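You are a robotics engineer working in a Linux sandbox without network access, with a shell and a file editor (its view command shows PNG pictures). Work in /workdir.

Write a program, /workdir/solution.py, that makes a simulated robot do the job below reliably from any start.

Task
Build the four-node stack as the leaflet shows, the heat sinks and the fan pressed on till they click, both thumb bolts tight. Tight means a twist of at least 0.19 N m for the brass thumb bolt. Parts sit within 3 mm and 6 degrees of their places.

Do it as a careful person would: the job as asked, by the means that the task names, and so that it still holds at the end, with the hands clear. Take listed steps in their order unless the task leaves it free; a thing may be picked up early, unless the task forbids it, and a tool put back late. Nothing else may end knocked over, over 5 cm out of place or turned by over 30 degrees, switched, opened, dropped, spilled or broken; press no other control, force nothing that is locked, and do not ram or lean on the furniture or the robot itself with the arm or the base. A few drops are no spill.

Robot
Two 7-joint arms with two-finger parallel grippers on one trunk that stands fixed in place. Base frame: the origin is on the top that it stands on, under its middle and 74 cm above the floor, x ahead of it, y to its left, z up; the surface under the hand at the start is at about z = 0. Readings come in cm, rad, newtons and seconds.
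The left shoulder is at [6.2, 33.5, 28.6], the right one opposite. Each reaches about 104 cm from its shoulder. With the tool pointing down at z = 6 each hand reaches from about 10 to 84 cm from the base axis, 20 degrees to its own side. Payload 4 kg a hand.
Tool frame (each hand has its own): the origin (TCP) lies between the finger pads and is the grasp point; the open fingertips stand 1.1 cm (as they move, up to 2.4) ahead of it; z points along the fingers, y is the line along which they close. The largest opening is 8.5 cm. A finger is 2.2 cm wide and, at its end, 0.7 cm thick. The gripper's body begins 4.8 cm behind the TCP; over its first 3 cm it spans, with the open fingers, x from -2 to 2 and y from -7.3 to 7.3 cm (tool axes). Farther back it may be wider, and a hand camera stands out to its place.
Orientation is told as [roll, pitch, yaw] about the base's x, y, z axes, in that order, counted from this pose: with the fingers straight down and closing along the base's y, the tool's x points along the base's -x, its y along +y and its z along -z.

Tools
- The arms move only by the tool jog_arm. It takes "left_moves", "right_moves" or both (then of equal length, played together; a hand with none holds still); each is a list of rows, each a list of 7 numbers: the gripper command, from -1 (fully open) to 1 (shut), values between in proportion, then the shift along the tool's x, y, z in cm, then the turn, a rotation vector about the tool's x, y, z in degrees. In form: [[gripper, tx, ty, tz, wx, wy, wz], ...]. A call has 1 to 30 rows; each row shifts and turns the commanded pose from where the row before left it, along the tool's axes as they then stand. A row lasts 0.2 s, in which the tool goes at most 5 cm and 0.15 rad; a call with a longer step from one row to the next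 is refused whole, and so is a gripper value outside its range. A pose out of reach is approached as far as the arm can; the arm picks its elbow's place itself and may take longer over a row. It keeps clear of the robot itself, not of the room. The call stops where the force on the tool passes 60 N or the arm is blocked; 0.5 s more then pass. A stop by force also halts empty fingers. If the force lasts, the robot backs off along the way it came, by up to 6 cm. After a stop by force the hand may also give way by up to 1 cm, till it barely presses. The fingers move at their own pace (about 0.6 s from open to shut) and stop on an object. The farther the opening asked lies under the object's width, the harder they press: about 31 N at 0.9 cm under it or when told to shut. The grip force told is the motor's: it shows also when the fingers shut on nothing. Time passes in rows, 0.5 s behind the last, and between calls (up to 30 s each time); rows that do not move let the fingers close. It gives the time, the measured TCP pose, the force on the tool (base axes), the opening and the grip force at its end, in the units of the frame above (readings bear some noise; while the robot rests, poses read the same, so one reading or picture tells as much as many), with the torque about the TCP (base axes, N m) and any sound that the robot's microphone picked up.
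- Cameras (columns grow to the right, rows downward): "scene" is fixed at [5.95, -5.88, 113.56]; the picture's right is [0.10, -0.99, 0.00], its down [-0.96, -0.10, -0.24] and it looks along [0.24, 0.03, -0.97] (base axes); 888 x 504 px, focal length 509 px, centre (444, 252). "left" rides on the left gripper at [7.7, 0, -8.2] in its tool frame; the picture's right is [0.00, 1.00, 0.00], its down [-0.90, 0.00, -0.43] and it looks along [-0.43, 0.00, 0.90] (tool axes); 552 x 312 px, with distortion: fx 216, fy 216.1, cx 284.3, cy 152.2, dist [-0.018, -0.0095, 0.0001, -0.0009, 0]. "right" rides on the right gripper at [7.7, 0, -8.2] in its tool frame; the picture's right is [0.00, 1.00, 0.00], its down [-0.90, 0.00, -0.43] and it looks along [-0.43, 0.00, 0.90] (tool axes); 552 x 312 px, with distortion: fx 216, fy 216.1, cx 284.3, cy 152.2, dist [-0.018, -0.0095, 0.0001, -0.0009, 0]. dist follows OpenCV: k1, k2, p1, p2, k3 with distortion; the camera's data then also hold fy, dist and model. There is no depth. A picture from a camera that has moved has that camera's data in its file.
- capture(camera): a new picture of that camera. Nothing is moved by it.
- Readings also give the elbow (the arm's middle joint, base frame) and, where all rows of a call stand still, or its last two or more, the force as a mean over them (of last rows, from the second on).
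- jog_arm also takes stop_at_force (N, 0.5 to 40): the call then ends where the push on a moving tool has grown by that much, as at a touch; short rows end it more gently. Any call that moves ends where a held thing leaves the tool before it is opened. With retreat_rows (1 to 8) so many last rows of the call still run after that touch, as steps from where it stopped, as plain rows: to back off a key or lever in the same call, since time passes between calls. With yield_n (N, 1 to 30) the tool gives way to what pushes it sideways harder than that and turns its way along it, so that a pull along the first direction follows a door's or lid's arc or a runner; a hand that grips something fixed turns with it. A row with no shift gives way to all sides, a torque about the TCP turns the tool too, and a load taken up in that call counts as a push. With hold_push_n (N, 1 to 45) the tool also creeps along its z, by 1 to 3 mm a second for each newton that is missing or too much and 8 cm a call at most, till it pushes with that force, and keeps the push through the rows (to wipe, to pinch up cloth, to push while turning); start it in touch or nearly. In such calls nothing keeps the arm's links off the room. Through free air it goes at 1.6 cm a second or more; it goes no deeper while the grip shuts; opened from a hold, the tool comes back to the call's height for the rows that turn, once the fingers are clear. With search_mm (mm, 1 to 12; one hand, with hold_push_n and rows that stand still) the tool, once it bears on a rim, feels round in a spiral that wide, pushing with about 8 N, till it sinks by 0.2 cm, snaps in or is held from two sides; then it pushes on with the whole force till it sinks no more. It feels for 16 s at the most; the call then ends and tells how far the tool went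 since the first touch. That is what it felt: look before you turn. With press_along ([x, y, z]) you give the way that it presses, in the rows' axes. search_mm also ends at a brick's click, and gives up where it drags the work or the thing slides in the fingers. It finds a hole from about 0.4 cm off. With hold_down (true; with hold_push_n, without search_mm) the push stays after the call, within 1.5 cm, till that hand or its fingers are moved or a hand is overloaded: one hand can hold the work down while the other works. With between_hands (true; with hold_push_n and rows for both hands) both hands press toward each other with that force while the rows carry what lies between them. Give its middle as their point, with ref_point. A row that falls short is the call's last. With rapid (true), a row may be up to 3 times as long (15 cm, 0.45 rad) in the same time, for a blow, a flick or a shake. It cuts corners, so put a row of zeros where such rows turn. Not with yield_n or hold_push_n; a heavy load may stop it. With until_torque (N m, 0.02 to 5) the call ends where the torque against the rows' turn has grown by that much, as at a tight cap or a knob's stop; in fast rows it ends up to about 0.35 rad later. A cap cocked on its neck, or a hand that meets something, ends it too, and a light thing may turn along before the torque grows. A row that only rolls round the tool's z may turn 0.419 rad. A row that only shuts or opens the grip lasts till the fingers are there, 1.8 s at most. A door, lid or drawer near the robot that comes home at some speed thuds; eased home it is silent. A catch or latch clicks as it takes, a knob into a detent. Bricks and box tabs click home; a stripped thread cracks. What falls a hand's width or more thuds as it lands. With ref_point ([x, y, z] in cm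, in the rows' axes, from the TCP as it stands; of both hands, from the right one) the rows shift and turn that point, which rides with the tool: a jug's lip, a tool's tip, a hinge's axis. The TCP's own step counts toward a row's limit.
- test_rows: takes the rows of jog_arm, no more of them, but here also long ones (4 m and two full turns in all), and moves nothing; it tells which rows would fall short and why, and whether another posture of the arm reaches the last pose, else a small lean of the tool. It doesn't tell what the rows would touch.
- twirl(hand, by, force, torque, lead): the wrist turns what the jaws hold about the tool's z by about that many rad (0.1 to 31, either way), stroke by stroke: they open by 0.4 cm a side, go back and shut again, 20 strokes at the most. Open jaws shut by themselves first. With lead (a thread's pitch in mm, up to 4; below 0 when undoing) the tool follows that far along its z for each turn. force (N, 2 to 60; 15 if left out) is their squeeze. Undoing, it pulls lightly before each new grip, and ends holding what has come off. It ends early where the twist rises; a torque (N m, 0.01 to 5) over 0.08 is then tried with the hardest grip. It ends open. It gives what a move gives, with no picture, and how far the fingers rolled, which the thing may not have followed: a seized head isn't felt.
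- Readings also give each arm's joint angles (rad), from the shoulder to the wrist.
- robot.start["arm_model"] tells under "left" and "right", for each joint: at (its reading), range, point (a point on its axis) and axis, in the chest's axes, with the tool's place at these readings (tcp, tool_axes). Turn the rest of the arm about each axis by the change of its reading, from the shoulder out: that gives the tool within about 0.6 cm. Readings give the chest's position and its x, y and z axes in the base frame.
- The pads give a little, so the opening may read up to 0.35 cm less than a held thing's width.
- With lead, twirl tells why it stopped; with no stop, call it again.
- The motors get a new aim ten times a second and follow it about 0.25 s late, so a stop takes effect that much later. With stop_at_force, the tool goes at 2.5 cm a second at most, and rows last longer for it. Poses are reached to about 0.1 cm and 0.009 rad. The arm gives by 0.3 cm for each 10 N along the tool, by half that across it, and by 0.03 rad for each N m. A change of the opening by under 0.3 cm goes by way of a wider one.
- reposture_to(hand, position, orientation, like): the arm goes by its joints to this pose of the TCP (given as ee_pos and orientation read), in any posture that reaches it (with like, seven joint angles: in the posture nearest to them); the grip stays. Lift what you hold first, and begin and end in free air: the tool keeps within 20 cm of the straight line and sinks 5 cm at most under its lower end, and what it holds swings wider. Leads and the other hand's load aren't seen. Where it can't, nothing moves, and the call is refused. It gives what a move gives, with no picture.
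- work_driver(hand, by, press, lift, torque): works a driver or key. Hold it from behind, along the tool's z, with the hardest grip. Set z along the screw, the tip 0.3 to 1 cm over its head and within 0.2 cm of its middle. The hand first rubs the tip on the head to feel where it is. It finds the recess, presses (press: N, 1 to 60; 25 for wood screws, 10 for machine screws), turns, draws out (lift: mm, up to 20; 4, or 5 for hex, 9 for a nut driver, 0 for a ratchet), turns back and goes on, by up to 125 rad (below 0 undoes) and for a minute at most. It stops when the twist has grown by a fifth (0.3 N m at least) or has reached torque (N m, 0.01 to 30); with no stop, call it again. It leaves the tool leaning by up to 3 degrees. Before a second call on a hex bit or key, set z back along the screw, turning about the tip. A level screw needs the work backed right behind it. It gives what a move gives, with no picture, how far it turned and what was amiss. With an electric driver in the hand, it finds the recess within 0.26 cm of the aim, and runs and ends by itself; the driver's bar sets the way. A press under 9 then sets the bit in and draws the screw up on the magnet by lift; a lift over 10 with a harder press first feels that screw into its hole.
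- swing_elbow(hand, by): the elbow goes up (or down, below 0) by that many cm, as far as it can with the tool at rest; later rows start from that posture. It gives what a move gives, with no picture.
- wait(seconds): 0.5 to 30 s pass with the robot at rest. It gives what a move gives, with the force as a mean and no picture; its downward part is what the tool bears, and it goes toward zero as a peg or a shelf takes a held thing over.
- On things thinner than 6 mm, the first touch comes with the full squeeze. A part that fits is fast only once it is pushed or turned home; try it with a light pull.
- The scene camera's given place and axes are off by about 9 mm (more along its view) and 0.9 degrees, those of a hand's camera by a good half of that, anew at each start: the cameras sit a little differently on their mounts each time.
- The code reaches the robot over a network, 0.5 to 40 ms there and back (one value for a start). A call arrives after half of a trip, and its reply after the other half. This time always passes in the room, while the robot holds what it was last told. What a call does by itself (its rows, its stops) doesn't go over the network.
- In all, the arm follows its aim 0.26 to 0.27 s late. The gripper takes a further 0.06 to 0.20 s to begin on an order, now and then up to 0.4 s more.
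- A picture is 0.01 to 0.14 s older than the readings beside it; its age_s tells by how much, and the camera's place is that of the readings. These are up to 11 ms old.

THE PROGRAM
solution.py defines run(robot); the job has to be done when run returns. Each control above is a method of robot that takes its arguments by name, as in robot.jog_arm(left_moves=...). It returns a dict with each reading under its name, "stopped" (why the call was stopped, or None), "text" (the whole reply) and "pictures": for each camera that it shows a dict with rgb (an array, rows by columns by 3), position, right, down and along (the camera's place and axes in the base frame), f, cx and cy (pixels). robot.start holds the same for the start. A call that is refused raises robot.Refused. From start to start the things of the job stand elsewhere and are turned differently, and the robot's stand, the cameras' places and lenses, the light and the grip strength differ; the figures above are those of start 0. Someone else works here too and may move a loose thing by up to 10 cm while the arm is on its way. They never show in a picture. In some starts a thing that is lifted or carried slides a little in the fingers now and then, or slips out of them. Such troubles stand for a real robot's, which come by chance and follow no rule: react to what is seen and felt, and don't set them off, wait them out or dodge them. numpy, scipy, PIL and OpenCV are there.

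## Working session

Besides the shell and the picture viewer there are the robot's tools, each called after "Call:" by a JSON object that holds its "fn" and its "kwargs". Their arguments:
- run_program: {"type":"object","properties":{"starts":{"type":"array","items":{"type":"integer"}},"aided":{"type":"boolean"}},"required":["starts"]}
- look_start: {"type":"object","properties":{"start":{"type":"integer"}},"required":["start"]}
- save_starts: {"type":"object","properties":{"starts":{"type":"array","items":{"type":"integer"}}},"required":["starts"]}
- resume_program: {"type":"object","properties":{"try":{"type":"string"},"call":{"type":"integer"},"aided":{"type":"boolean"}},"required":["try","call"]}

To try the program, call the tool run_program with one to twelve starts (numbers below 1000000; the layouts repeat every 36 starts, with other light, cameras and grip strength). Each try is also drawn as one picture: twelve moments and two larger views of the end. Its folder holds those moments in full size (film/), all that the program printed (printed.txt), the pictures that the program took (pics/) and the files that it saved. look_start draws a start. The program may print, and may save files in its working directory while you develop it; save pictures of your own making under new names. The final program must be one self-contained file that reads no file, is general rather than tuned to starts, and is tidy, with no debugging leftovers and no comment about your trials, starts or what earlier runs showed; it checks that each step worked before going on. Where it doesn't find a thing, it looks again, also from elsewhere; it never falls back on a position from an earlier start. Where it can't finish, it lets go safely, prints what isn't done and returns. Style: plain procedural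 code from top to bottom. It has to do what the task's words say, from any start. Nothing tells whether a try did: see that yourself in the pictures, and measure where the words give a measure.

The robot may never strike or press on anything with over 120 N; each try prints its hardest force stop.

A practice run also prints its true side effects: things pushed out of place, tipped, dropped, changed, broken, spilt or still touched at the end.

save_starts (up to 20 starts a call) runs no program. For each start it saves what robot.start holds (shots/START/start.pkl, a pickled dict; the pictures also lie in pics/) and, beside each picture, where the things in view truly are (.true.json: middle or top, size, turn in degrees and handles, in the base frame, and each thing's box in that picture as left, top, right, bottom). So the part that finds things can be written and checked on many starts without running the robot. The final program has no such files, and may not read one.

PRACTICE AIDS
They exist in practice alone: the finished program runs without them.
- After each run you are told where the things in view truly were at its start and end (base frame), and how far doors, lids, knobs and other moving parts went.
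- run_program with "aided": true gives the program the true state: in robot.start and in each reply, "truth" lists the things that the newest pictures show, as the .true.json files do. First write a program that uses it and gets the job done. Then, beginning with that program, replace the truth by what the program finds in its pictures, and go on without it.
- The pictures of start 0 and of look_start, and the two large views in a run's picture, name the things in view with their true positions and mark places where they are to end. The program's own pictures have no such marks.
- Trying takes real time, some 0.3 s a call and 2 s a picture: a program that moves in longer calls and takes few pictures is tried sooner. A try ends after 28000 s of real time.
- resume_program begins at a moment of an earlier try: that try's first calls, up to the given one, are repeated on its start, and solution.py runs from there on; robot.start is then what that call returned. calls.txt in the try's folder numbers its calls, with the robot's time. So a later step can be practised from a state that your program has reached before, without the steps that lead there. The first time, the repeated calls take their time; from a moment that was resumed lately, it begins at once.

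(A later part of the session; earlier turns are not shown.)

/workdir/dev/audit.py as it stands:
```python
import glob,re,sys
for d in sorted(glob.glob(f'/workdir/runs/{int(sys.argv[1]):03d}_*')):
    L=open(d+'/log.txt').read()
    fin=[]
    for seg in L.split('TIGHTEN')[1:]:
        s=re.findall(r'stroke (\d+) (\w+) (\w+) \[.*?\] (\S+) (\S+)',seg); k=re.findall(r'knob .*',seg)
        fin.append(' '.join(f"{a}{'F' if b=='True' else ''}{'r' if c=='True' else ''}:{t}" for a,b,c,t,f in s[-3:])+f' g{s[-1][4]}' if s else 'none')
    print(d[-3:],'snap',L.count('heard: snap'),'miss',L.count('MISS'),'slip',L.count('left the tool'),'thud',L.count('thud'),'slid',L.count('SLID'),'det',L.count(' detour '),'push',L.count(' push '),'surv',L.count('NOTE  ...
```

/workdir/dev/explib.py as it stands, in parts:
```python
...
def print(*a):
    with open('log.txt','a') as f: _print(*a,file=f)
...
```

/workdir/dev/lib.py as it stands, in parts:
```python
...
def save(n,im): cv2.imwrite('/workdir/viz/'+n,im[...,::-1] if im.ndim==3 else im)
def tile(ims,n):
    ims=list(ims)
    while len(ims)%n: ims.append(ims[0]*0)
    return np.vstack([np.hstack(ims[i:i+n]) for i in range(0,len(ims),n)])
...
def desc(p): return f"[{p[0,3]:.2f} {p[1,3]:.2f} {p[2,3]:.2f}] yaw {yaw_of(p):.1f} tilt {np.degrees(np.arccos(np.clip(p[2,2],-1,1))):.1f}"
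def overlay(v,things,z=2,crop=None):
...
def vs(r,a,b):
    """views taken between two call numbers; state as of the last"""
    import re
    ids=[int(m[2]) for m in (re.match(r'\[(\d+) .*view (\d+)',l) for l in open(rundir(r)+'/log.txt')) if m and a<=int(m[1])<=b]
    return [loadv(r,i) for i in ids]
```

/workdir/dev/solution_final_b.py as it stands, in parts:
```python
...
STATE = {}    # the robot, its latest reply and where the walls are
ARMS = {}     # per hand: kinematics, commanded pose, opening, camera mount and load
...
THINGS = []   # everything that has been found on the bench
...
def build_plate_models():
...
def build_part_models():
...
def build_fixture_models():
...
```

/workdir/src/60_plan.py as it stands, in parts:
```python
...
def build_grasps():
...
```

```bash
cd /workdir; python dev/audit.py 37; grep -v "  \. \|  view\|down \[\|support\|in hand\|after \|last look" runs/037_start372/log.txt | sed -n 25,200p | cut -c1-260
```

```text
361 snap 5 miss 0 slip 0 thud 0 slid 1 det 0 push 0 surv 0 ref 0 | 1745r:-0.07 1765Fr:-0.01 1787Fr:0.05 g22.0 | 1711r:-0.01 1741Fr:-0.04 1742Fr:-0.11 g22.2
363 snap 5 miss 2 slip 1 thud 1 slid 2 det 1 push 0 surv 0 ref 0 | 1704r:-0.08 1721Fr:-0.07 1733Fr:-0.07 g43.5 | 1685r:-0.04 1723Fr:-0.21 1732Fr:0.04 g43.6
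364 snap 5 miss 4 slip 3 thud 1 slid 4 det 6 push 4 surv 0 ref 1 | 1701r:-0.1 1736Fr:-0.07 1742Fr:-0.07 g42.4 | 1700r:-0.09 1732Fr:-0.14 1733Fr:-0.12 g42.8
366 snap 5 miss 0 slip 0 thud 0 slid 0 det 3 push 1 surv 1 ref 0 | 1738r:-0.18 1748Fr:-0.01 1761Fr:-0.09 g39.0 | 1702r:-0.04 1728Fr:-0.04 1729Fr:-0.07 g39.4
367 snap 5 miss 3 slip 2 thud 0 slid 0 det 4 push 0 surv 0 ref 1 | 1698r:-0.07 1729Fr:-0.01 1733Fr:-0.18 g29.5 | 1687r:-0.07 1726Fr:-0.13 1736Fr:0.0 g30.1
369 snap 5 miss 0 slip 0 thud 0 slid 2 det 2 push 0 surv 0 ref 0 | 1742r:-0.1 1760Fr:-0.07 1781Fr:-0.04 g27.4 | 1738r:-0.08 1765Fr:-0.02 1798Fr:-0.04 g27.7
371 snap 5 miss 0 slip 0 thud 0 slid 1 det 0 push 0 surv 0 ref 0 | 1702r:-0.06 1733Fr:-0.04 1734Fr:-0.14 g30.5 | 1693r:-0.04 1724Fr:-0.09 1724Fr:0.05 g30.1
372 snap 3 miss 13 slip 1 thud 1 slid 2 det 18 push 5 surv 2 ref 0 | 
373 snap 5 miss 1 slip 0 thud 0 slid 6 det 3 push 0 surv 0 ref 0 | 1736r:-0.24 1749Fr:-0.05 1766Fr:-0.05 g35.2 | 1709r:-0.11 1739Fr:-0.01 1740Fr:-0.19 g34.5
374 snap 5 miss 0 slip 0 thud 0 slid 3 det 2 push 0 surv 0 ref 0 | 1870r:-0.06 1901Fr:0.0 1904Fr:-0.01 g27.4 | 1685r:-0.08 1718Fr:-0.13 1721Fr:-0.05 g27.1
389 snap 5 miss 0 slip 0 thud 0 slid 2 det 1 push 0 surv 0 ref 0 | 1696r:-0.07 1730Fr:-0.1 1735Fr:0.01 g28.8 | 1740r:-0.05 1741Fr:-0.06 1768Fr:-0.11 g28.7
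466 snap 5 miss 0 slip 0 thud 0 slid 3 det 3 push 0 surv 0 ref 0 | 1754r:-0.07 1772Fr:-0.09 1794Fr:0.06 g33.3 | 1702r:-0.04 1730Fr:-0.01 1766Fr:-0.06 g33.3
[54 75s r226 c32] found board 0.26 [30.46 -28.23 1.35] yaw 22.8 tilt 17.8
[54 75s r228 c32] found bolt 0.42 [48.57 -49.68 0.50] yaw 0.0 tilt 0.3
[54 75s r228 c32] found bolt 0.36 [48.86 -44.52 0.49] yaw 0.0 tilt 0.6
[54 75s r228 c32] found holder 0.51 [48.67 -47.09 0.00] yaw 86.9 tilt 0.0
[54 75s r230 c33] found heat sink 0.46 [20.08 -53.07 -0.00] yaw 95.6 tilt 0.0
[54 75s r230 c33] found heat sink 0.43 [61.35 -47.58 0.00] yaw 93.8 tilt 0.0
[54 75s r230 c33] found heat sink 0.37 [32.98 -52.48 -0.00] yaw 70.0 tilt 0.0
[54 75s r257 c38] found drive 0.33 [34.29 -37.96 0.55] yaw 94.8 tilt 90.0
[54 75s r257 c38] found drive 0.28 [42.00 -28.50 0.50] yaw 0.7 tilt 0.0
[54 75s r257 c38] found drive 0.23 [58.33 -53.17 0.00] yaw 34.5 tilt 0.0
[54 75s r257 c38] found drive 0.15 [59.97 -42.31 0.00] yaw 25.5 tilt 0.0
[67 132s r318 c48] found again drive 13 0.16 [59.96 -42.33 -0.00] yaw 25.0 tilt 0.0 [ 59.96 -42.33   1.1 ]
[76 157s r368 c63] found again drive 27 0.21 [59.97 -42.32 -0.00] yaw 24.9 tilt 0.0 [ 59.97 -42.32   1.1 ]
[86 188s r450 c82] found again drive 8 0.23 [59.96 -42.36 -0.00] yaw 25.2 tilt 0.0 [ 59.96 -42.36   1.1 ]
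[86 188s r450 c82] ROOM 4.792288445725471 0.0
[86 188s r451 c82] PLAN blue deck seat  left 0.4 [37.48 17.75 -0.00] yaw -90.8 tilt 0.0   tool [-0.00 3.90 2.87] yaw 0.0 tilt 180.0 2.6 
[105 240s r482 c83] PLAN board seat  left 1.2 [30.46 -28.23 1.35] yaw 22.8 tilt 17.8   tool [3.17 0.05 2.56] yaw 0.0 tilt 170.0 6.0 
[136 295s r523 c87] PLAN drive seat  left 1.0 [42.00 -28.50 0.50] yaw 0.7 tilt 0.0   tool [0.00 -0.00 3.53] yaw -0.0 tilt 180.0 1.9 
[157 341s r550 c87] PLAN heat sink seat  right 2.7 [61.35 -47.58 0.00] yaw 93.8 tilt 0.0   tool [0.00 0.00 2.85] yaw 180.0 tilt 180.0 3.0 
[172 376s r571 c89] MISS
[181 388s r585 c95] found again heat sink 13 0.28 [33.69 -12.74 0.00] yaw 127.9 tilt 0.0 [ 33.69 -12.74   0.65]
[190 406s r607 c107] found again heat sink 27 0.36 [33.66 -12.79 -0.00] yaw 127.6 tilt 0.0 [ 33.66 -12.79   0.65]
[199 433s r633 c117] found again heat sink 8 0.36 [33.62 -12.80 -0.00] yaw 127.3 tilt 0.0 [ 33.62 -12.8    0.65]
[205 450s r641 c117] fins [1.85 2.39]
[205 450s r641 c117] fins []
[205 450s r641 c117] way up heat sink 2.0444996274410525 0.0
[205 450s r641 c117] fins []
[205 450s r641 c117] fins [1.85 2.39]
[205 450s r641 c117] PLAN heat sink seat  left 1.9 [33.62 -12.80 -0.00] yaw 127.3 tilt 0.0   tool [0.00 0.22 2.97] yaw 90.0 tilt 170.0 3.6 
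[224 486s r666 c118] PLAN green deck seat  left 0.4 [14.86 1.83 -0.00] yaw -100.8 tilt 0.0   tool [0.00 3.90 2.87] yaw 0.0 tilt 180.0 2.6 
[243 516s r686 c118] PLAN board seat  left 3.6 [17.26 -29.22 1.63] yaw 103.3 tilt 23.2   tool [3.40 1.00 3.22] yaw -90.0 tilt 180.0 2.7 
[273 581s r731 c122] PLAN drive seat  right 1.7 [59.96 -42.36 -0.00] yaw 25.2 tilt 0.0   tool [-0.23 0.00 3.68] yaw 0.0 tilt 170.0 1.9 
[295 628s r761 c123] PLAN heat sink seat  right 3.8 [32.98 -52.48 -0.00] yaw 70.0 tilt 0.0   tool [0.00 0.22 2.97] yaw 90.0 tilt 170.0 3.6 
[313 659s r784 c123] PLAN yellow deck seat  right 0.6 [22.75 16.97 -0.00] yaw -93.0 tilt 0.0   tool [-0.23 3.90 3.02] yaw 180.0 tilt 170.0 2.6 
[330 685s r805 c124] PLAN board seat  right 1.1 [38.40 -49.30 1.16] yaw -109.8 tilt 16.6   tool [2.27 0.05 2.65] yaw -180.0 tilt 160.0 6.0 
[373 746s r859 c128] found heat sink 0.35 [37.92 -47.25 -0.00] yaw 65.1 tilt 0.0
[373 746s r860 c128] PLAN drive seat  right 3.6 [58.33 -53.17 0.00] yaw 34.5 tilt 0.0   tool [2.00 0.00 3.88] yaw 0.0 tilt 180.0 1.9 
[392 789s r890 c129] PLAN heat sink look  right 1.9 [37.92 -47.25 -0.00] yaw 65.1 tilt 0.0   tool [0.00 0.00 2.85] yaw 180.0 tilt 180.0 3.0 
[401 807s r904 c132] found again heat sink 13 0.44 [37.92 -47.23 -0.00] yaw 65.9 tilt 0.0 [ 37.92 -47.23   0.65]
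[408 821s r911 c132] fins [3.97 3.19]
[408 821s r911 c132] fins []
[408 821s r911 c132] way up heat sink 3.621241125044377 0.0
[408 821s r911 c132] fins []
[408 821s r911 c132] fins [3.97 3.19]
[408 821s r911 c133] PLAN heat sink seat  right 1.9 [37.92 -47.23 -0.00] yaw 65.9 tilt 0.0   tool [0.00 0.00 2.85] yaw 180.0 tilt 180.0 3.0 
[425 862s r946 c133] PLAN red deck seat  left 0.3 [33.80 0.64 0.00] yaw -92.3 tilt 0.0   tool [0.00 3.90 2.87] yaw 0.0 tilt 180.0 2.6 
[446 898s r976 c133] PLAN board seat  left 4.2 [15.88 -42.30 1.24] yaw -150.3 tilt 17.2   tool [1.93 0.05 2.58] yaw -180.0 tilt 135.0 6.0 
[451 910s r983 c133] MISS
[466 938s r1004 c139] found again board 13 0.31 [8.72 -43.42 -0.00] yaw -153.7 tilt 0.0 [  8.67 -43.44   0.83]
[466 938s r1005 c139] PLAN board detour  right 6.7 [8.72 -43.42 -0.00] yaw -153.7 tilt 0.0 to [36.39 7.56 0.00] yaw -86.4 tilt 0.0  tool [3.90 0.13 2.67] yaw 4.5 tilt 148.0 6.2 
[467 944s r1010 c142] MISS
[478 976s r1038 c151] found again board 13 0.27 [8.64 -43.40 -0.15] yaw -153.9 tilt 0.3 [  8.59 -43.42   0.68]
[478 976s r1039 c152] PLAN board detour  right 8.9 [8.64 -43.40 -0.15] yaw -153.9 tilt 0.3 to [36.53 7.25 0.00] yaw -61.8 tilt 0.0  tool [4.06 -0.15 2.58] yaw 171.7 tilt 135.0 6.4 
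[500 1090s r1173 c223] found again board 13 0.3 [8.63 -43.29 -0.11] yaw -155.2 tilt 0.3 [  8.59 -43.31   0.72]
[500 1090s r1173 c224] PLAN board detour  right 8.5 [8.63 -43.29 -0.11] yaw -155.2 tilt 0.3 to [30.84 12.87 0.00] yaw -41.4 tilt 0.0  tool [4.07 -0.05 2.58] yaw 176.1 tilt 135.0 6.2 
[524 1165s r1240 c245] found again board 13 0.29 [8.74 -43.28 -0.14] yaw -156.0 tilt 0.6 [  8.7  -43.3    0.69]
[524 1165s r1240 c245] PLAN board detour  right 8.6 [8.74 -43.28 -0.14] yaw -156.0 tilt 0.6 to [34.26 8.35 0.00] yaw -36.1 tilt 0.0  tool [4.07 -0.04 2.58] yaw 176.5 tilt 135.0 6.2 
[525 1171s r1247 c249] MISS
[537 1204s r1278 c263] found again board 13 0.22 [8.75 -43.30 -0.14] yaw -156.1 tilt 0.6 [  8.71 -43.31   0.69]
[537 1204s r1279 c264] PLAN board detour  right 11.1 [8.75 -43.30 -0.14] yaw -156.1 tilt 0.6 to [38.06 2.11 0.00] yaw -60.9 tilt 0.0  tool [3.67 -0.00 2.58] yaw 177.8 tilt 135.0 6.2 
[560 1316s r1401 c332] found again board 13 0.29 [8.86 -43.20 -0.10] yaw -156.7 tilt 0.6 [  8.82 -43.21   0.73]
[560 1316s r1429 c359] PLAN board push  left 8.7 [8.86 -43.20 -0.10] yaw -156.7 tilt 0.6 to [4.16 -44.91 -0.10] yaw -156.7 tilt 0.6  tool [-6.79 0.31 2.75] yaw 106.9 tilt 140.0 0 [-4.79 -1.74  0.  ]
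[582 1397s r1482 c370] found again board 13 0.26 [7.15 -43.90 -0.13] yaw -157.4 tilt 0.1 [  7.1  -43.92   0.7 ]
[582 1397s r1483 c371] PLAN board detour  right 7.6 [7.15 -43.90 -0.13] yaw -157.4 tilt 0.1 to [36.21 3.54 0.00] yaw -77.4 tilt 0.0  tool [3.90 0.14 2.67] yaw 4.9 tilt 148.0 6.4 
[583 1405s r1489 c374] MISS
[596 1440s r1523 c387] found again board 13 0.26 [7.18 -43.88 -0.13] yaw -157.5 tilt 0.1 [  7.13 -43.9    0.7 ]
[596 1440s r1524 c387] PLAN board detour  right 8.8 [7.18 -43.88 -0.13] yaw -157.5 tilt 0.1 to [41.76 2.52 0.00] yaw -88.2 tilt 0.0  tool [3.90 0.11 2.68] yaw 178.7 tilt 147.9 6.2 
[597 1449s r1534 c391] MISS
[609 1488s r1577 c412] found again board 13 0.29 [7.18 -43.86 -0.13] yaw -157.5 tilt 0.1 [  7.14 -43.88   0.7 ]
[609 1488s r1578 c413] PLAN board detour  right 10.5 [7.18 -43.86 -0.13] yaw -157.5 tilt 0.1 to [36.09 7.79 0.00] yaw -64.6 tilt 0.0  tool [3.67 -0.05 2.58] yaw 175.8 tilt 135.0 6.2 
[609 1488s r1578 c413] NOTE survey for board 10.513244349223106
[659 1579s r1685 c467] PLAN board detour  right 10.2 [7.18 -43.86 -0.13] yaw -157.5 tilt 0.1 to [37.26 5.41 0.00] yaw -59.5 tilt 0.0  tool [3.67 -0.01 2.58] yaw 177.4 tilt 135.0 6.2 
[662 1586s r1691 c469] MISS
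[677 1630s r1732 c489] found again board 13 0.3 [7.17 -43.88 -0.13] yaw -157.4 tilt 0.1 [  7.13 -43.9    0.7 ]
[677 1630s r1761 c517] PLAN board push  right 8.9 [7.17 -43.88 -0.13] yaw -157.4 tilt 0.1 to [2.47 -45.59 -0.13] yaw -157.4 tilt 0.1  tool [-6.32 1.46 2.90] yaw 162.7 tilt 146.2 0 [-5.03 -1.83  0.  ]
[678 1661s r1778 c521] MISS
[691 1695s r1813 c535] found again board 13 0.29 [7.16 -43.88 -0.13] yaw -157.5 tilt 0.1 [  7.12 -43.9    0.7 ]
[691 1695s r1839 c561] PLAN board push  right 9.8 [7.16 -43.88 -0.13] yaw -157.5 tilt 0.1 to [-0.35 -46.62 -0.13] yaw -157.5 tilt 0.1  tool [-6.75 1.61 2.88] yaw -14.5 tilt 143.2 0 [-8.12 -2.96  0.  ]
[700 1746s r1864 c561] MISS
[713 1780s r1900 c577] found again board 13 0.26 [5.90 -44.26 -0.00] yaw -157.5 tilt 0.0 [  5.85 -44.28   0.83]
[713 1780s r1901 c578] PLAN board detour  right 8.7 [5.90 -44.26 -0.00] yaw -157.5 tilt 0.0 to [32.73 7.94 0.00] yaw -80.9 tilt 0.0  tool [3.90 0.05 2.67] yaw 0.0 tilt 148.0 6.0 
[714 1788s r1909 c582] MISS
[724 1808s r1928 c591] found again board 13 0.3 [5.88 -44.22 -0.00] yaw -157.8 tilt 0.0 [  5.84 -44.24   0.83]
[724 1808s r1928 c592] PLAN board detour  right 10.0 [5.88 -44.22 -0.00] yaw -157.8 tilt 0.0 to [42.07 1.58 0.00] yaw -95.7 tilt 0.0  tool [3.90 0.16 2.67] yaw -174.2 tilt 148.0 6.4 
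[748 1882s r1987 c614] found again board 13 0.28 [5.94 -43.94 -0.15] yaw -154.0 tilt 0.5 [  5.89 -43.96   0.67]
[748 1882s r1988 c614] PLAN board detour  right 10.7 [5.94 -43.94 -0.15] yaw -154.0 tilt 0.5 to [39.16 1.59 0.00] yaw -63.2 tilt 0.0  tool [3.90 0.06 2.67] yaw -179.2 tilt 148.0 6.2 
[773 1956s r2045 c636] found again board 13 0.3 [5.98 -43.88 -0.13] yaw -154.0 tilt 0.4 [  5.93 -43.9    0.7 ]
[773 1956s r2046 c636] PLAN board detour  right 10.6 [5.98 -43.88 -0.13] yaw -154.0 tilt 0.4 to [40.30 4.31 0.00] yaw -80.7 tilt 0.0  tool [3.90 0.05 2.67] yaw -180.0 tilt 148.0 6.0 
[797 2033s r2103 c658] found again board 13 0.29 [5.95 -43.87 -0.10] yaw -154.0 tilt 0.4 [  5.9  -43.89   0.73]
[797 2033s r2104 c658] PLAN board detour  right 11.7 [5.95 -43.87 -0.10] yaw -154.0 tilt 0.4 to [32.12 8.73 0.00] yaw -65.2 tilt 0.0  tool [3.90 -0.07 2.67] yaw 173.7 tilt 148.0 6.4 
[817 2129s r2199 c707] found again board 13 0.29 [6.11 -43.98 -0.08] yaw -159.1 tilt 0.3 [  6.07 -44.     0.75]
[817 2129s r2199 c707] PLAN board detour  right 11.1 [6.11 -43.98 -0.08] yaw -159.1 tilt 0.3 to [39.37 9.63 0.00] yaw -65.1 tilt 0.0  tool [3.90 0.12 2.67] yaw -176.4 tilt 148.0 6.2 
[842 2204s r2260 c726] found again board 13 0.3 [6.20 -43.92 -0.05] yaw -157.6 tilt 0.6 [  6.15 -43.95   0.78]
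[842 2204s r2261 c727] PLAN board detour  right 11.3 [6.20 -43.92 -0.05] yaw -157.6 tilt 0.6 to [34.45 5.39 0.00] yaw -83.7 tilt 0.0  tool [3.90 0.05 2.67] yaw -180.0 tilt 148.0 6.0 
[842 2204s r2261 c727] NOTE survey for board 11.26897248459882
[893 2309s r2370 c785] PLAN board detour  right 11.3 [6.20 -43.92 -0.05] yaw -157.6 tilt 0.6 to [34.82 4.87 0.00] yaw -48.3 tilt 0.0  tool [3.90 0.05 2.67] yaw 180.0 tilt 148.0 6.2 
[897 2320s r2379 c789] MISS
[909 2348s r2401 c798] found again board 13 0.34 [6.20 -43.91 -0.05] yaw -157.6 tilt 0.6 [  6.15 -43.93   0.78]
[909 2348s r2427 c824] PLAN board push  right 10.2 [6.20 -43.91 -0.05] yaw -157.6 tilt 0.6 to [2.99 -47.74 -0.05] yaw -157.6 tilt 0.6  tool [-7.50 -2.13 2.75] yaw 113.9 tilt 145.2 0 [-4.26 -5.08  0.  ]
[910 2380s r2442 c828] MISS
[921 2431s r2496 c859] found again board 13 0.23 [6.20 -43.95 -0.05] yaw -157.5 tilt 0.6 [  6.16 -43.97   0.78]
[921 2431s r2520 c883] PLAN board push  right 10.4 [6.20 -43.95 -0.05] yaw -157.5 tilt 0.6 to [2.37 -47.16 -0.05] yaw -157.5 tilt 0.6  tool [-7.62 -1.54 2.80] yaw 94.3 tilt 141.9 0 [-5.11 -4.29  0.  ]
[943 2510s r2572 c897] found again board 13 0.27 [3.57 -45.38 -0.00] yaw -159.8 tilt 0.0 [  3.52 -45.4    0.83]
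[943 2510s r2573 c898] PLAN board detour  right 6.4 [3.57 -45.38 -0.00] yaw -159.8 tilt 0.0 to [35.26 14.30 0.00] yaw -72.9 tilt 0.0  tool [3.50 0.05 2.67] yaw 0.0 tilt 148.0 6.0 
[944 2518s r2580 c902] MISS
[958 2564s r2617 c918] found again board 13 0.28 [3.52 -45.37 -0.00] yaw -160.1 tilt 0.0 [  3.47 -45.39   0.83]
[959 2573s r2621 c918] RESULT ['fit the board', 'fit the drive', 'fit the heat sink', 'fit the roof', 'fit the fan', 'fit the bolt', 'fit the bolt', 'tighten a bolt', 'tighten a bolt']
[959 2573s r2621 c918] END
```

```bash
cd /workdir && awk '{n=substr($1,2)+0; if ((n>=446 && n<=452)||(n>=464&&n<=494)||(n>=500&&n<=514)||(n>=560&&n<=572)||(n>=691&&n<=701)) print}' runs/037_start372/log.txt | grep -v "  view" | cut -c1-250; cat src/40_camera.py | sed -n 70,158p
```

```text
[446 898s r976 c133] after red deck 0.48 [ 0.04 -0.11  0.    0.   -0.   -0.3 ]
[446 898s r976 c133] PLAN board seat  left 4.2 [15.88 -42.30 1.24] yaw -150.3 tilt 17.2   tool [1.93 0.05 2.58] yaw -180.0 tilt 135.0 6.0 
[447 898s r976 c133]   . jog_a l [ 26.97 -14.58  17.61] [-0.1 -0.2 90.9] F [-0.5  1.1 -0.4] o 6.0  
[448 899s r980 c133]   . repos l [ 26.97 -14.49  24.61] [   0.     0.1 -151.1] F [0.  0.1 0.2] o 6.0  dq=0.01 
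[449 906s r982 c133]   . repos l [ 13.61 -43.58   8.17] [   0.5  -27.8 -150.7] F [-0.4  0.2 -0.2] o 6.0  dq=0.06 
[451 910s r983 c133] last look board 0.01 [-1.11  1.15 -0.35  0.12 -0.   -0.37]
[451 910s r983 c133] MISS
[452 910s r984 c133]   . repos l [ 42.34 -28.73  29.02] [   7.2  -23.4 -133. ] F [-0.2 -0.5 -0.3] o 6.0  dq=0.02 
[464 931s r998 c134]   . repos r [ 23.17 -36.68  13.47] [-32.   14.8 -20.2] F [-0.3  0.6 -0.5] o 3.29  dq=0.06 
[466 938s r1004 c139] found again board 13 0.31 [8.72 -43.42 -0.00] yaw -153.7 tilt 0.0 [  8.67 -43.44   0.83]
[466 938s r1005 c139] PLAN board detour  right 6.7 [8.72 -43.42 -0.00] yaw -153.7 tilt 0.0 to [36.39 7.56 0.00] yaw -86.4 tilt 0.0  tool [3.90 0.13 2.67] yaw 4.5 tilt 148.0 6.2 
[467 938s r1008 c139]   . jog_a r [ 23.18 -36.68  13.48] [-32.   14.8 -20.2] F [-0.1  0.  -0.1] o 6.17  
[467 944s r1010 c142] MISS
[468 944s r1013 c142]   . repos r [ 18.18 -43.81  12.78] [-31.9  15.1 -60.2] F [-0.2 -0.9 -0.6] o 6.17  dq=0.02 
[471 950s r1018 c142]   . repos r [ 18.22 -43.82  12.75] [  -2.5  -35.  -168.7] F [-1.  -0.1 -0.1] o 6.17  dq=0.02 
[472 957s r1019 c142]   . repos r [ 12.62 -46.68  21.24] [  0.  -15.  140.2] F [-0.5  0.5 -0.6] o 6.17  dq=0.11 
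[475 960s r1029 c145]   . repos r [  3.69 -51.85  22.43] [  11.6   24.8 -175.9] F [ 0.1 -0.7  0.6] o 6.17  dq=0.10 
[476 971s r1031 c145]   . repos r [ -3.46 -44.68  17.98] [-32.   15.3 120. ] F [-0.3 -0.1  0.8] o 6.17  dq=0.08 
[478 976s r1038 c151] found again board 13 0.27 [8.64 -43.40 -0.15] yaw -153.9 tilt 0.3 [  8.59 -43.42   0.68]
[478 976s r1039 c152] PLAN board detour  right 8.9 [8.64 -43.40 -0.15] yaw -153.9 tilt 0.3 to [36.53 7.25 0.00] yaw -61.8 tilt 0.0  tool [4.06 -0.15 2.58] yaw 171.7 tilt 135.0 6.4 
[479 976s r1042 c152]   . jog_a r [ -3.45 -44.69  17.98] [-32.   15.3 120.1] F [-0.1  0.7 -0.4] o 6.96  
[480 984s r1043 c152]   . repos r [ -3.47 -44.7   21.05] [-31.3  16.3 121.6] F [-0.2 -0.5  0.5] o 6.42  dq=0.01 
[481 985s r1045 c152]   . repos r [  4.88 -45.04   7.43] [   0.2   44.7 -162.3] F [-0.2  0.2  0.4] o 6.42  dq=0.03 
[483 989s r1046 c152] last look board 0.15 [ 0.08  0.16 -0.    0.    0.    0.08]
[484 989s r1047 c152]   . jog_a r [  4.95 -45.05   2.48] [   0.1   44.8 -162.4] F [-1.   0.2  0.5] o 6.42  {'stop_at_force': 6}
[485 992s r1048 c152]   . jog_a r [  4.95 -45.04   2.51] [   0.1   44.7 -162.3] F [ 0.4 -0.5 -0.1] o 5.45  
[486 994s r1050 c152]   . jog_a r [  4.93 -45.04   7.45] [   0.1   44.7 -162.4] F [ 0.3 -0.8 -0.5] o 5.45  {'stop_at_force': 15}
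[487 996s r1070 c164]   . jog_a r [  4.85 -45.03   2.52] [   0.2   44.8 -162.3] F [-0.8 -0.4 -0.9] o 5.45  {'stop_at_force': 3}
[488 1011s r1071 c164]   . jog_a r [  4.85 -45.03   2.52] [   0.1   44.8 -162.4] F [ 0.4  0.  -0.2] o 6.58  
[489 1012s r1072 c164]   . jog_a r [  4.93 -45.05   7.53] [   0.1   44.7 -162.4] F [ 0.9  0.  -0.5] o 6.58  {'stop_at_force': 15}
[490 1014s r1074 c164]   . repos r [ -3.47 -45.02  20.91] [-31.6  15.8 121.2] F [-0.5  0.2  0.5] o 6.58  dq=0.02 
[491 1018s r1075 c164]   . repos r [ -3.46 -45.07  17.84] [-32.1  15.  120. ] F [ 0.2 -0.4  1. ] o 6.58  dq=0.03 
[494 1020s r1129 c200]   . repos r [ -6.89 -45.45  22.75] [-31.9  14.9 120. ] F [ 0.4 -0.5  0.1] o 6.58  dq=0.03 
[500 1090s r1173 c223] found again board 13 0.3 [8.63 -43.29 -0.11] yaw -155.2 tilt 0.3 [  8.59 -43.31   0.72]
[500 1090s r1173 c224] PLAN board detour  right 8.5 [8.63 -43.29 -0.11] yaw -155.2 tilt 0.3 to [30.84 12.87 0.00] yaw -41.4 tilt 0.0  tool [4.07 -0.05 2.58] yaw 176.1 tilt 135.0 6.2 
[501 1090s r1176 c224]   . jog_a r [ -7.2  -43.83  14.52] [  0.3 -49.9  -0.5] F [0.3 1.  0.7] o 6.23  
[502 1098s r1181 c224]   . repos r [  4.94 -44.95  10.53] [   0.    44.9 -159.2] F [ 0.7  0.3 -0.2] o 6.23  dq=0.01 
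[503 1106s r1182 c224]   . repos r [  4.95 -44.9    7.44] [   0.    45.  -159.2] F [ 0.1 -0.1  0.2] o 6.23  dq=0.01 
[505 1108s r1183 c224] last look board 0.15 [ 0.36  0.4  -0.    0.    0.    0.28]
[506 1108s r1185 c224]   . jog_a r [  4.91 -44.88   2.5 ] [   0.    45.  -158.7] F [-0.2  0.6  0. ] o 6.23  {'stop_at_force': 6}
[507 1111s r1186 c224]   . jog_a r [  4.89 -44.9    2.51] [   0.2   44.7 -158.5] F [ 0.2  0.3 -0.5] o 5.29  
[508 1112s r1188 c224]   . jog_a r [  4.9  -44.93   7.4 ] [   0.2   44.6 -158.6] F [ 0.   0.1 -0.5] o 5.29  {'stop_at_force': 15}
[509 1115s r1205 c233]   . jog_a r [  5.   -44.98   2.49] [   0.2   44.7 -158.5] F [ 1.  -1.1  1.8] o 5.29  {'stop_at_force': 3} TOUCH
[510 1127s r1205 c233]   . jog_a r [  4.99 -44.99   2.48] [   0.2   44.7 -158.5] F [ 0.2 -0.5 -0.1] o 6.33  
[511 1128s r1207 c233]   . jog_a r [  4.94 -44.92   7.56] [   0.3   44.6 -158.5] F [0.5 0.8 0.1] o 6.33  {'stop_at_force': 15}
[512 1130s r1209 c233]   . repos r [  4.92 -44.93   7.6 ] [-38.5  24.7 138.9] F [ 1.2 -0.4 -0.1] o 6.33  dq=0.01 
[513 1134s r1210 c233]   . repos r [ -3.44 -44.79  17.84] [-32.1  14.9 119.8] F [ 0.4  0.1 -0.7] o 6.33  dq=0.05 
[560 1316s r1401 c332] found again board 13 0.29 [8.86 -43.20 -0.10] yaw -156.7 tilt 0.6 [  8.82 -43.21   0.73]
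[560 1316s r1429 c359] PLAN board push  left 8.7 [8.86 -43.20 -0.10] yaw -156.7 tilt 0.6 to [4.16 -44.91 -0.10] yaw -156.7 tilt 0.6  tool [-6.79 0.31 2.75] yaw 106.9 tilt 140.0 0 [-4.79 -1.74  0.  ]
[561 1316s r1440 c359]   . jog_a l [30.31 40.37 63.24] [ 25.   -2.9 -66.8] F [ 0.3 -0.3  0.4] o 0.0  
[562 1347s r1442 c359]   . repos r [ 30.27 -40.35  63.31] [ -7.2 -24.3  -0.5] F [-0.1  0.2  0.6] o 6.32  dq=0.01 
[563 1350s r1444 c359]   . repos l [52.94 -0.29 43.38] [  20.3   -9.5 -156.2] F [-0.6  0.8 -1. ] o 0.0  dq=0.01 
[564 1354s r1446 c359]   . repos l [ 17.11 -38.46   6.59] [ 38.3 -14.3 130.2] F [-0.4 -0.6  0.7] o 0.0  dq=0.02 
[566 1358s r1447 c359] last look board 0.28 [ 0.55  0.25 -0.01  0.    0.    0.34]
[567 1358s r1449 c359]   . jog_a l [ 15.22 -40.83   2.57] [ 38.2 -14.3 130.2] F [ 0.2  0.4 -0.4] o 0.0  {'stop_at_force': 6}
[568 1360s r1451 c359]   . jog_a l [ 10.45 -42.68   2.82] [ 38.3 -14.2 130.2] F [0.8 0.6 3.7] o 0.0  {'stop_at_force': 6}
[569 1364s r1451 c359]   . jog_a l [ 11.01 -42.39   2.59] [ 38.3 -14.4 130.3] F [0.8 0.  0.5] o 0.0  
[570 1364s r1453 c359]   . jog_a l [ 12.94 -40.     6.63] [ 38.3 -14.3 130.3] F [0.3 0.4 0.1] o 0.0  {'stop_at_force': 15}
[571 1367s r1454 c359]   . repos l [52.39 -1.86 43.51] [ 22.2   7.1 163.9] F [-0.4  0.5  0.4] o 0.0  dq=0.01 
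[572 1370s r1455 c359]   . repos l [30.21 40.36 63.27] [   5.4   25.  -150.5] F [-0.5 -0.4 -0.3] o 0.0  dq=0.02 
[691 1695s r1813 c535] found again board 13 0.29 [7.16 -43.88 -0.13] yaw -157.5 tilt 0.1 [  7.12 -43.9    0.7 ]
[691 1695s r1839 c561] PLAN board push  right 9.8 [7.16 -43.88 -0.13] yaw -157.5 tilt 0.1 to [-0.35 -46.62 -0.13] yaw -157.5 tilt 0.1  tool [-6.75 1.61 2.88] yaw -14.5 tilt 143.2 0 [-8.12 -2.96  0.  ]
[692 1695s r1852 c561]   . jog_a r [ 12.78 -45.95  14.74] [ -0.2 -30.2 160.2] F [0.2 0.9 0.2] o 0.0  
[693 1726s r1857 c561]   . repos r [ 14.03 -44.12   7.63] [20.1 33.6 13.1] F [ 0.2 -0.7 -0.3] o 0.0  dq=0.07 
[694 1735s r1858 c561]   . repos r [ 13.96 -44.12   7.57] [18.8 32.2  8.1] F [ 0.   0.3 -1. ] o 0.0  dq=0.01 
[696 1736s r1859 c561] last look board 0.22 [-0.08 -0.17  0.    0.   -0.    0.07]
[697 1736s r1860 c561]   . jog_a r [ 14.04 -42.74   2.76] [18.9 32.3  8.2] F [-0.3  0.3  0.3] o 0.0  {'stop_at_force': 6}
[698 1739s r1862 c561]   . jog_a r [ 10.5  -44.02   2.75] [18.9 32.3  8.1] F [ 0.   0.  -0.1] o 0.0  {'stop_at_force': 6} TOUCH
[699 1742s r1863 c561]   . jog_a r [ 11.01 -43.83   2.73] [18.8 32.3  8.1] F [-0.4 -0.2  0.4] o 0.0  
[700 1743s r1864 c561]   . jog_a r [ 11.02 -45.17   7.52] [18.8 32.2  8.1] F [-0.2  0.2 -0.2] o 0.0  {'stop_at_force': 15}
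[700 1746s r1864 c561] MISS
[701 1746s r1866 c561]   . repos r [ 16.68 -43.44  12.67] [31.9 15.  59.9] F [-0.6  0.3  0.5] o 0.0  dq=0.04 
    """Lets the arm settle and takes a picture."""
    call("wait", seconds=0.5)
    view, load = make_view(hand, STATE["robot"].capture(camera=hand)["pictures"][hand]), ARMS[hand]["load"]
    if load:
        load["pose"] = view["tool"] @ load["in hand"]
    return view


def look_at(hand, point, ranges, unlike=(), slant=0.35, facing=(0, 0, 1)):
    """Takes a picture of a point from one of the ranges, `slant` rad off a direction and unlike the views named."""
    camera = inverse(nudge(np.mean(ARMS[hand]["offsets"], axis=0)))
    poses, cost = [], []
    for rank, reach in enumerate(ranges):
        spot = apply(camera, unit(np.array([0, -0.2, 1])) * reach)
        for yaw in range(0, 360, 20):
            for pitch, roll in ((0, 0), (18, 0), (-15, 0), (0, 18), (0, -18), (35, 0), (-30, 0), (15, 32), (15, -32),
                                (50, 0), (-50, 0)):
                rotation = (turn(2, yaw) @ turn(1, pitch) @ turn(0, roll))[:3, :3] @ TOOL_DOWN
                poses.append(pose_of(point - rotation @ spot, rotation))
                cost.append(0.5 * rank + 0.01 * np.hypot(pitch, roll))
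    poses = np.array(poses)
    joints, found = postures(hand, poses)
    joints, cameras, cost = joints[0, found], poses[found] @ camera, np.array(cost)[found]
    sights = unit(cameras[:, :3, 3] - point)
    cost += 3 * abs(np.arccos(np.clip(sights @ facing, -1, 1)) - slant)
    cost += 0.6 * abs(joints - reading(hand, "joint angles")).max(axis=1)
    for view in unlike:
        earlier = camera_pose(view)
        cost += 8 * np.maximum(0.55 - np.linalg.norm(sights - unit(earlier[:3, 3] - point), axis=1), 0)
        cost += 1.2 * np.maximum(cameras[:, :3, 0] @ earlier[:3, 0], 0)
    screens = np.vstack([thing_solids(standing()), robot_solids(hand, False)])
    screens = screens[screens[:, 2] + extents(screens)[:, 2] > point[2] + 3]
    for corner in ([2, 0, 1], [-2, 0, 1], [0, 2, 1], [0, -2, 1]):
        cost += hidden(np.tile(point + corner, (len(cost), 1)), cameras[:, :3, 3], screens)
    order = np.argsort(cost)
    for first in range(0, len(order), 40):
        batch = joints[order[first:first + 40]]
        for goal in batch[travel_clearance(hand, batch, False) > 1.8][:2]:
            if travel(hand, goal):
                view, load = take_view(hand), ARMS[hand]["load"]
                view["robot"] = np.vstack([view["robot"], thing_solids([load] if load else [])])
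                return view
            if load_lost(hand):
                return None
    return None


def wall_foot(views, axis, lines, along):
    """Of lines across the bench, listed from the wall inward, the one where the wall's warm colour ends."""
    points = np.zeros((len(lines), len(along), 3))
    points[..., axis], points[..., 1 - axis] = lines[:, None], along
    falls, weights = np.zeros(len(lines) - 8), np.zeros(len(lines) - 8)
    for view in views:
        pixels = project(view, points)
        colour = sample(view["rgb"].astype(np.float32), pixels)
        warmth = (colour[..., 0] - colour[..., 2]) / (colour.sum(axis=2) + 20)
        seen = sample(open_pixels(view), pixels, cv2.INTER_NEAREST) > 0
        seen = seen[:-8] & seen[8:]
        falls += (np.clip(warmth[:-8] - warmth[8:], -0.12, 0.12) * seen).sum(axis=1)
        weights += seen.sum(axis=1)
    fall = np.convolve(falls / (weights + 0.2 * len(along)), np.hanning(11) / 5, "same")
    first = np.argmax(fall > 0.6 * fall.max())
    return lines[4 + first + np.argmax(fall[first:first + 10])]


def find_walls(views):
    """The bench stands in a corner: finds the wall to its right and the one behind it."""
    side = wall_foot(views, 1, np.arange(-115, ARMS["right"]["points"][0, 1] - 5, 0.25), np.arange(10, 65, 0.5))
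    STATE["side wall"] = side - 0.4   # the bench's colour ends a little short of the wall
    STATE["back wall"] = wall_foot(views, 0, np.arange(95, 60, -0.25), side + np.arange(1, 18, 0.25))


def survey(spots):
    """Pictures of the given spots of the bench, each from two sides, by the arm that stands better to it."""
    views = []
    for hand in HANDS[::-1]:
        mine = [np.array([x, y, 0.0]) for x, y, hands in spots if hand in hands]
        first = [look_at(hand, spot, (31, 37, 44)) for spot in mine]
        second = [look_at(hand, spot, (31, 37, 44), [view] if view else [])
                  for spot, view in zip(mine[::-1], first[::-1])]
        views += [view for view in first + second if view]
    return views


def bench_spots(scatter=0.0):
    """Spots that cover the work place, each moved at random by up to `scatter`, with the hand that looks at it."""
    spots = ((60, 12, "right"), (40, 14, "right"), (17, 16, "right"), (36, 38, "right"),
             (22, 48, "left"), (18, 68, "left"), (40, 66, "left"), (57, 74, "left"))
    return [(*[x, STATE["side wall"] + y] + RANDOM.uniform(-scatter, scatter, 2), hand) for x, y, hand in spots]
```

```bash
cd /workdir && python - <<'E'
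exec(open('/workdir/dev/lib.py').read()); build_plate_models();build_part_models();build_fixture_models();build_grasps()
V=vs('37_372',446,524)
print(len(V))
ims=[overlay(v,[t for t in THINGS if t['kind'] in('board','mat') and not t['seated']],1) for v in V]
save('a.png',tile(ims[:15],3))
for t in THINGS:
    if not t['seated'] and t['kind']!='clutter': print(t['kind'],desc(t['pose']))
print(STATE['side wall'],ARMS['right']['points'][0])
E
```

```text
16
leaflet [49.47 45.94 0.60] yaw 0.2 tilt 29.7
leaflet [48.86 -13.53 0.58] yaw 0.6 tilt 29.8
fan [55.58 19.43 -0.00] yaw 34.6 tilt 0.0
heat sink [20.08 -53.07 -0.00] yaw 95.6 tilt 0.0
bolt [48.57 -49.68 0.50] yaw 0.0 tilt 0.3
bolt [48.86 -44.52 0.49] yaw 0.0 tilt 0.6
holder [48.67 -47.09 0.00] yaw 86.9 tilt 0.0
roof [41.19 -14.56 0.00] yaw -93.6 tilt 0.0
drive [34.29 -37.96 0.55] yaw 94.8 tilt 90.0
rack [42.02 -30.45 -0.00] yaw 0.5 tilt 0.0
mat [25.21 -38.46 -0.00] yaw -179.9 tilt 0.0
-59.9 [  6.01 -33.    15.75]
```

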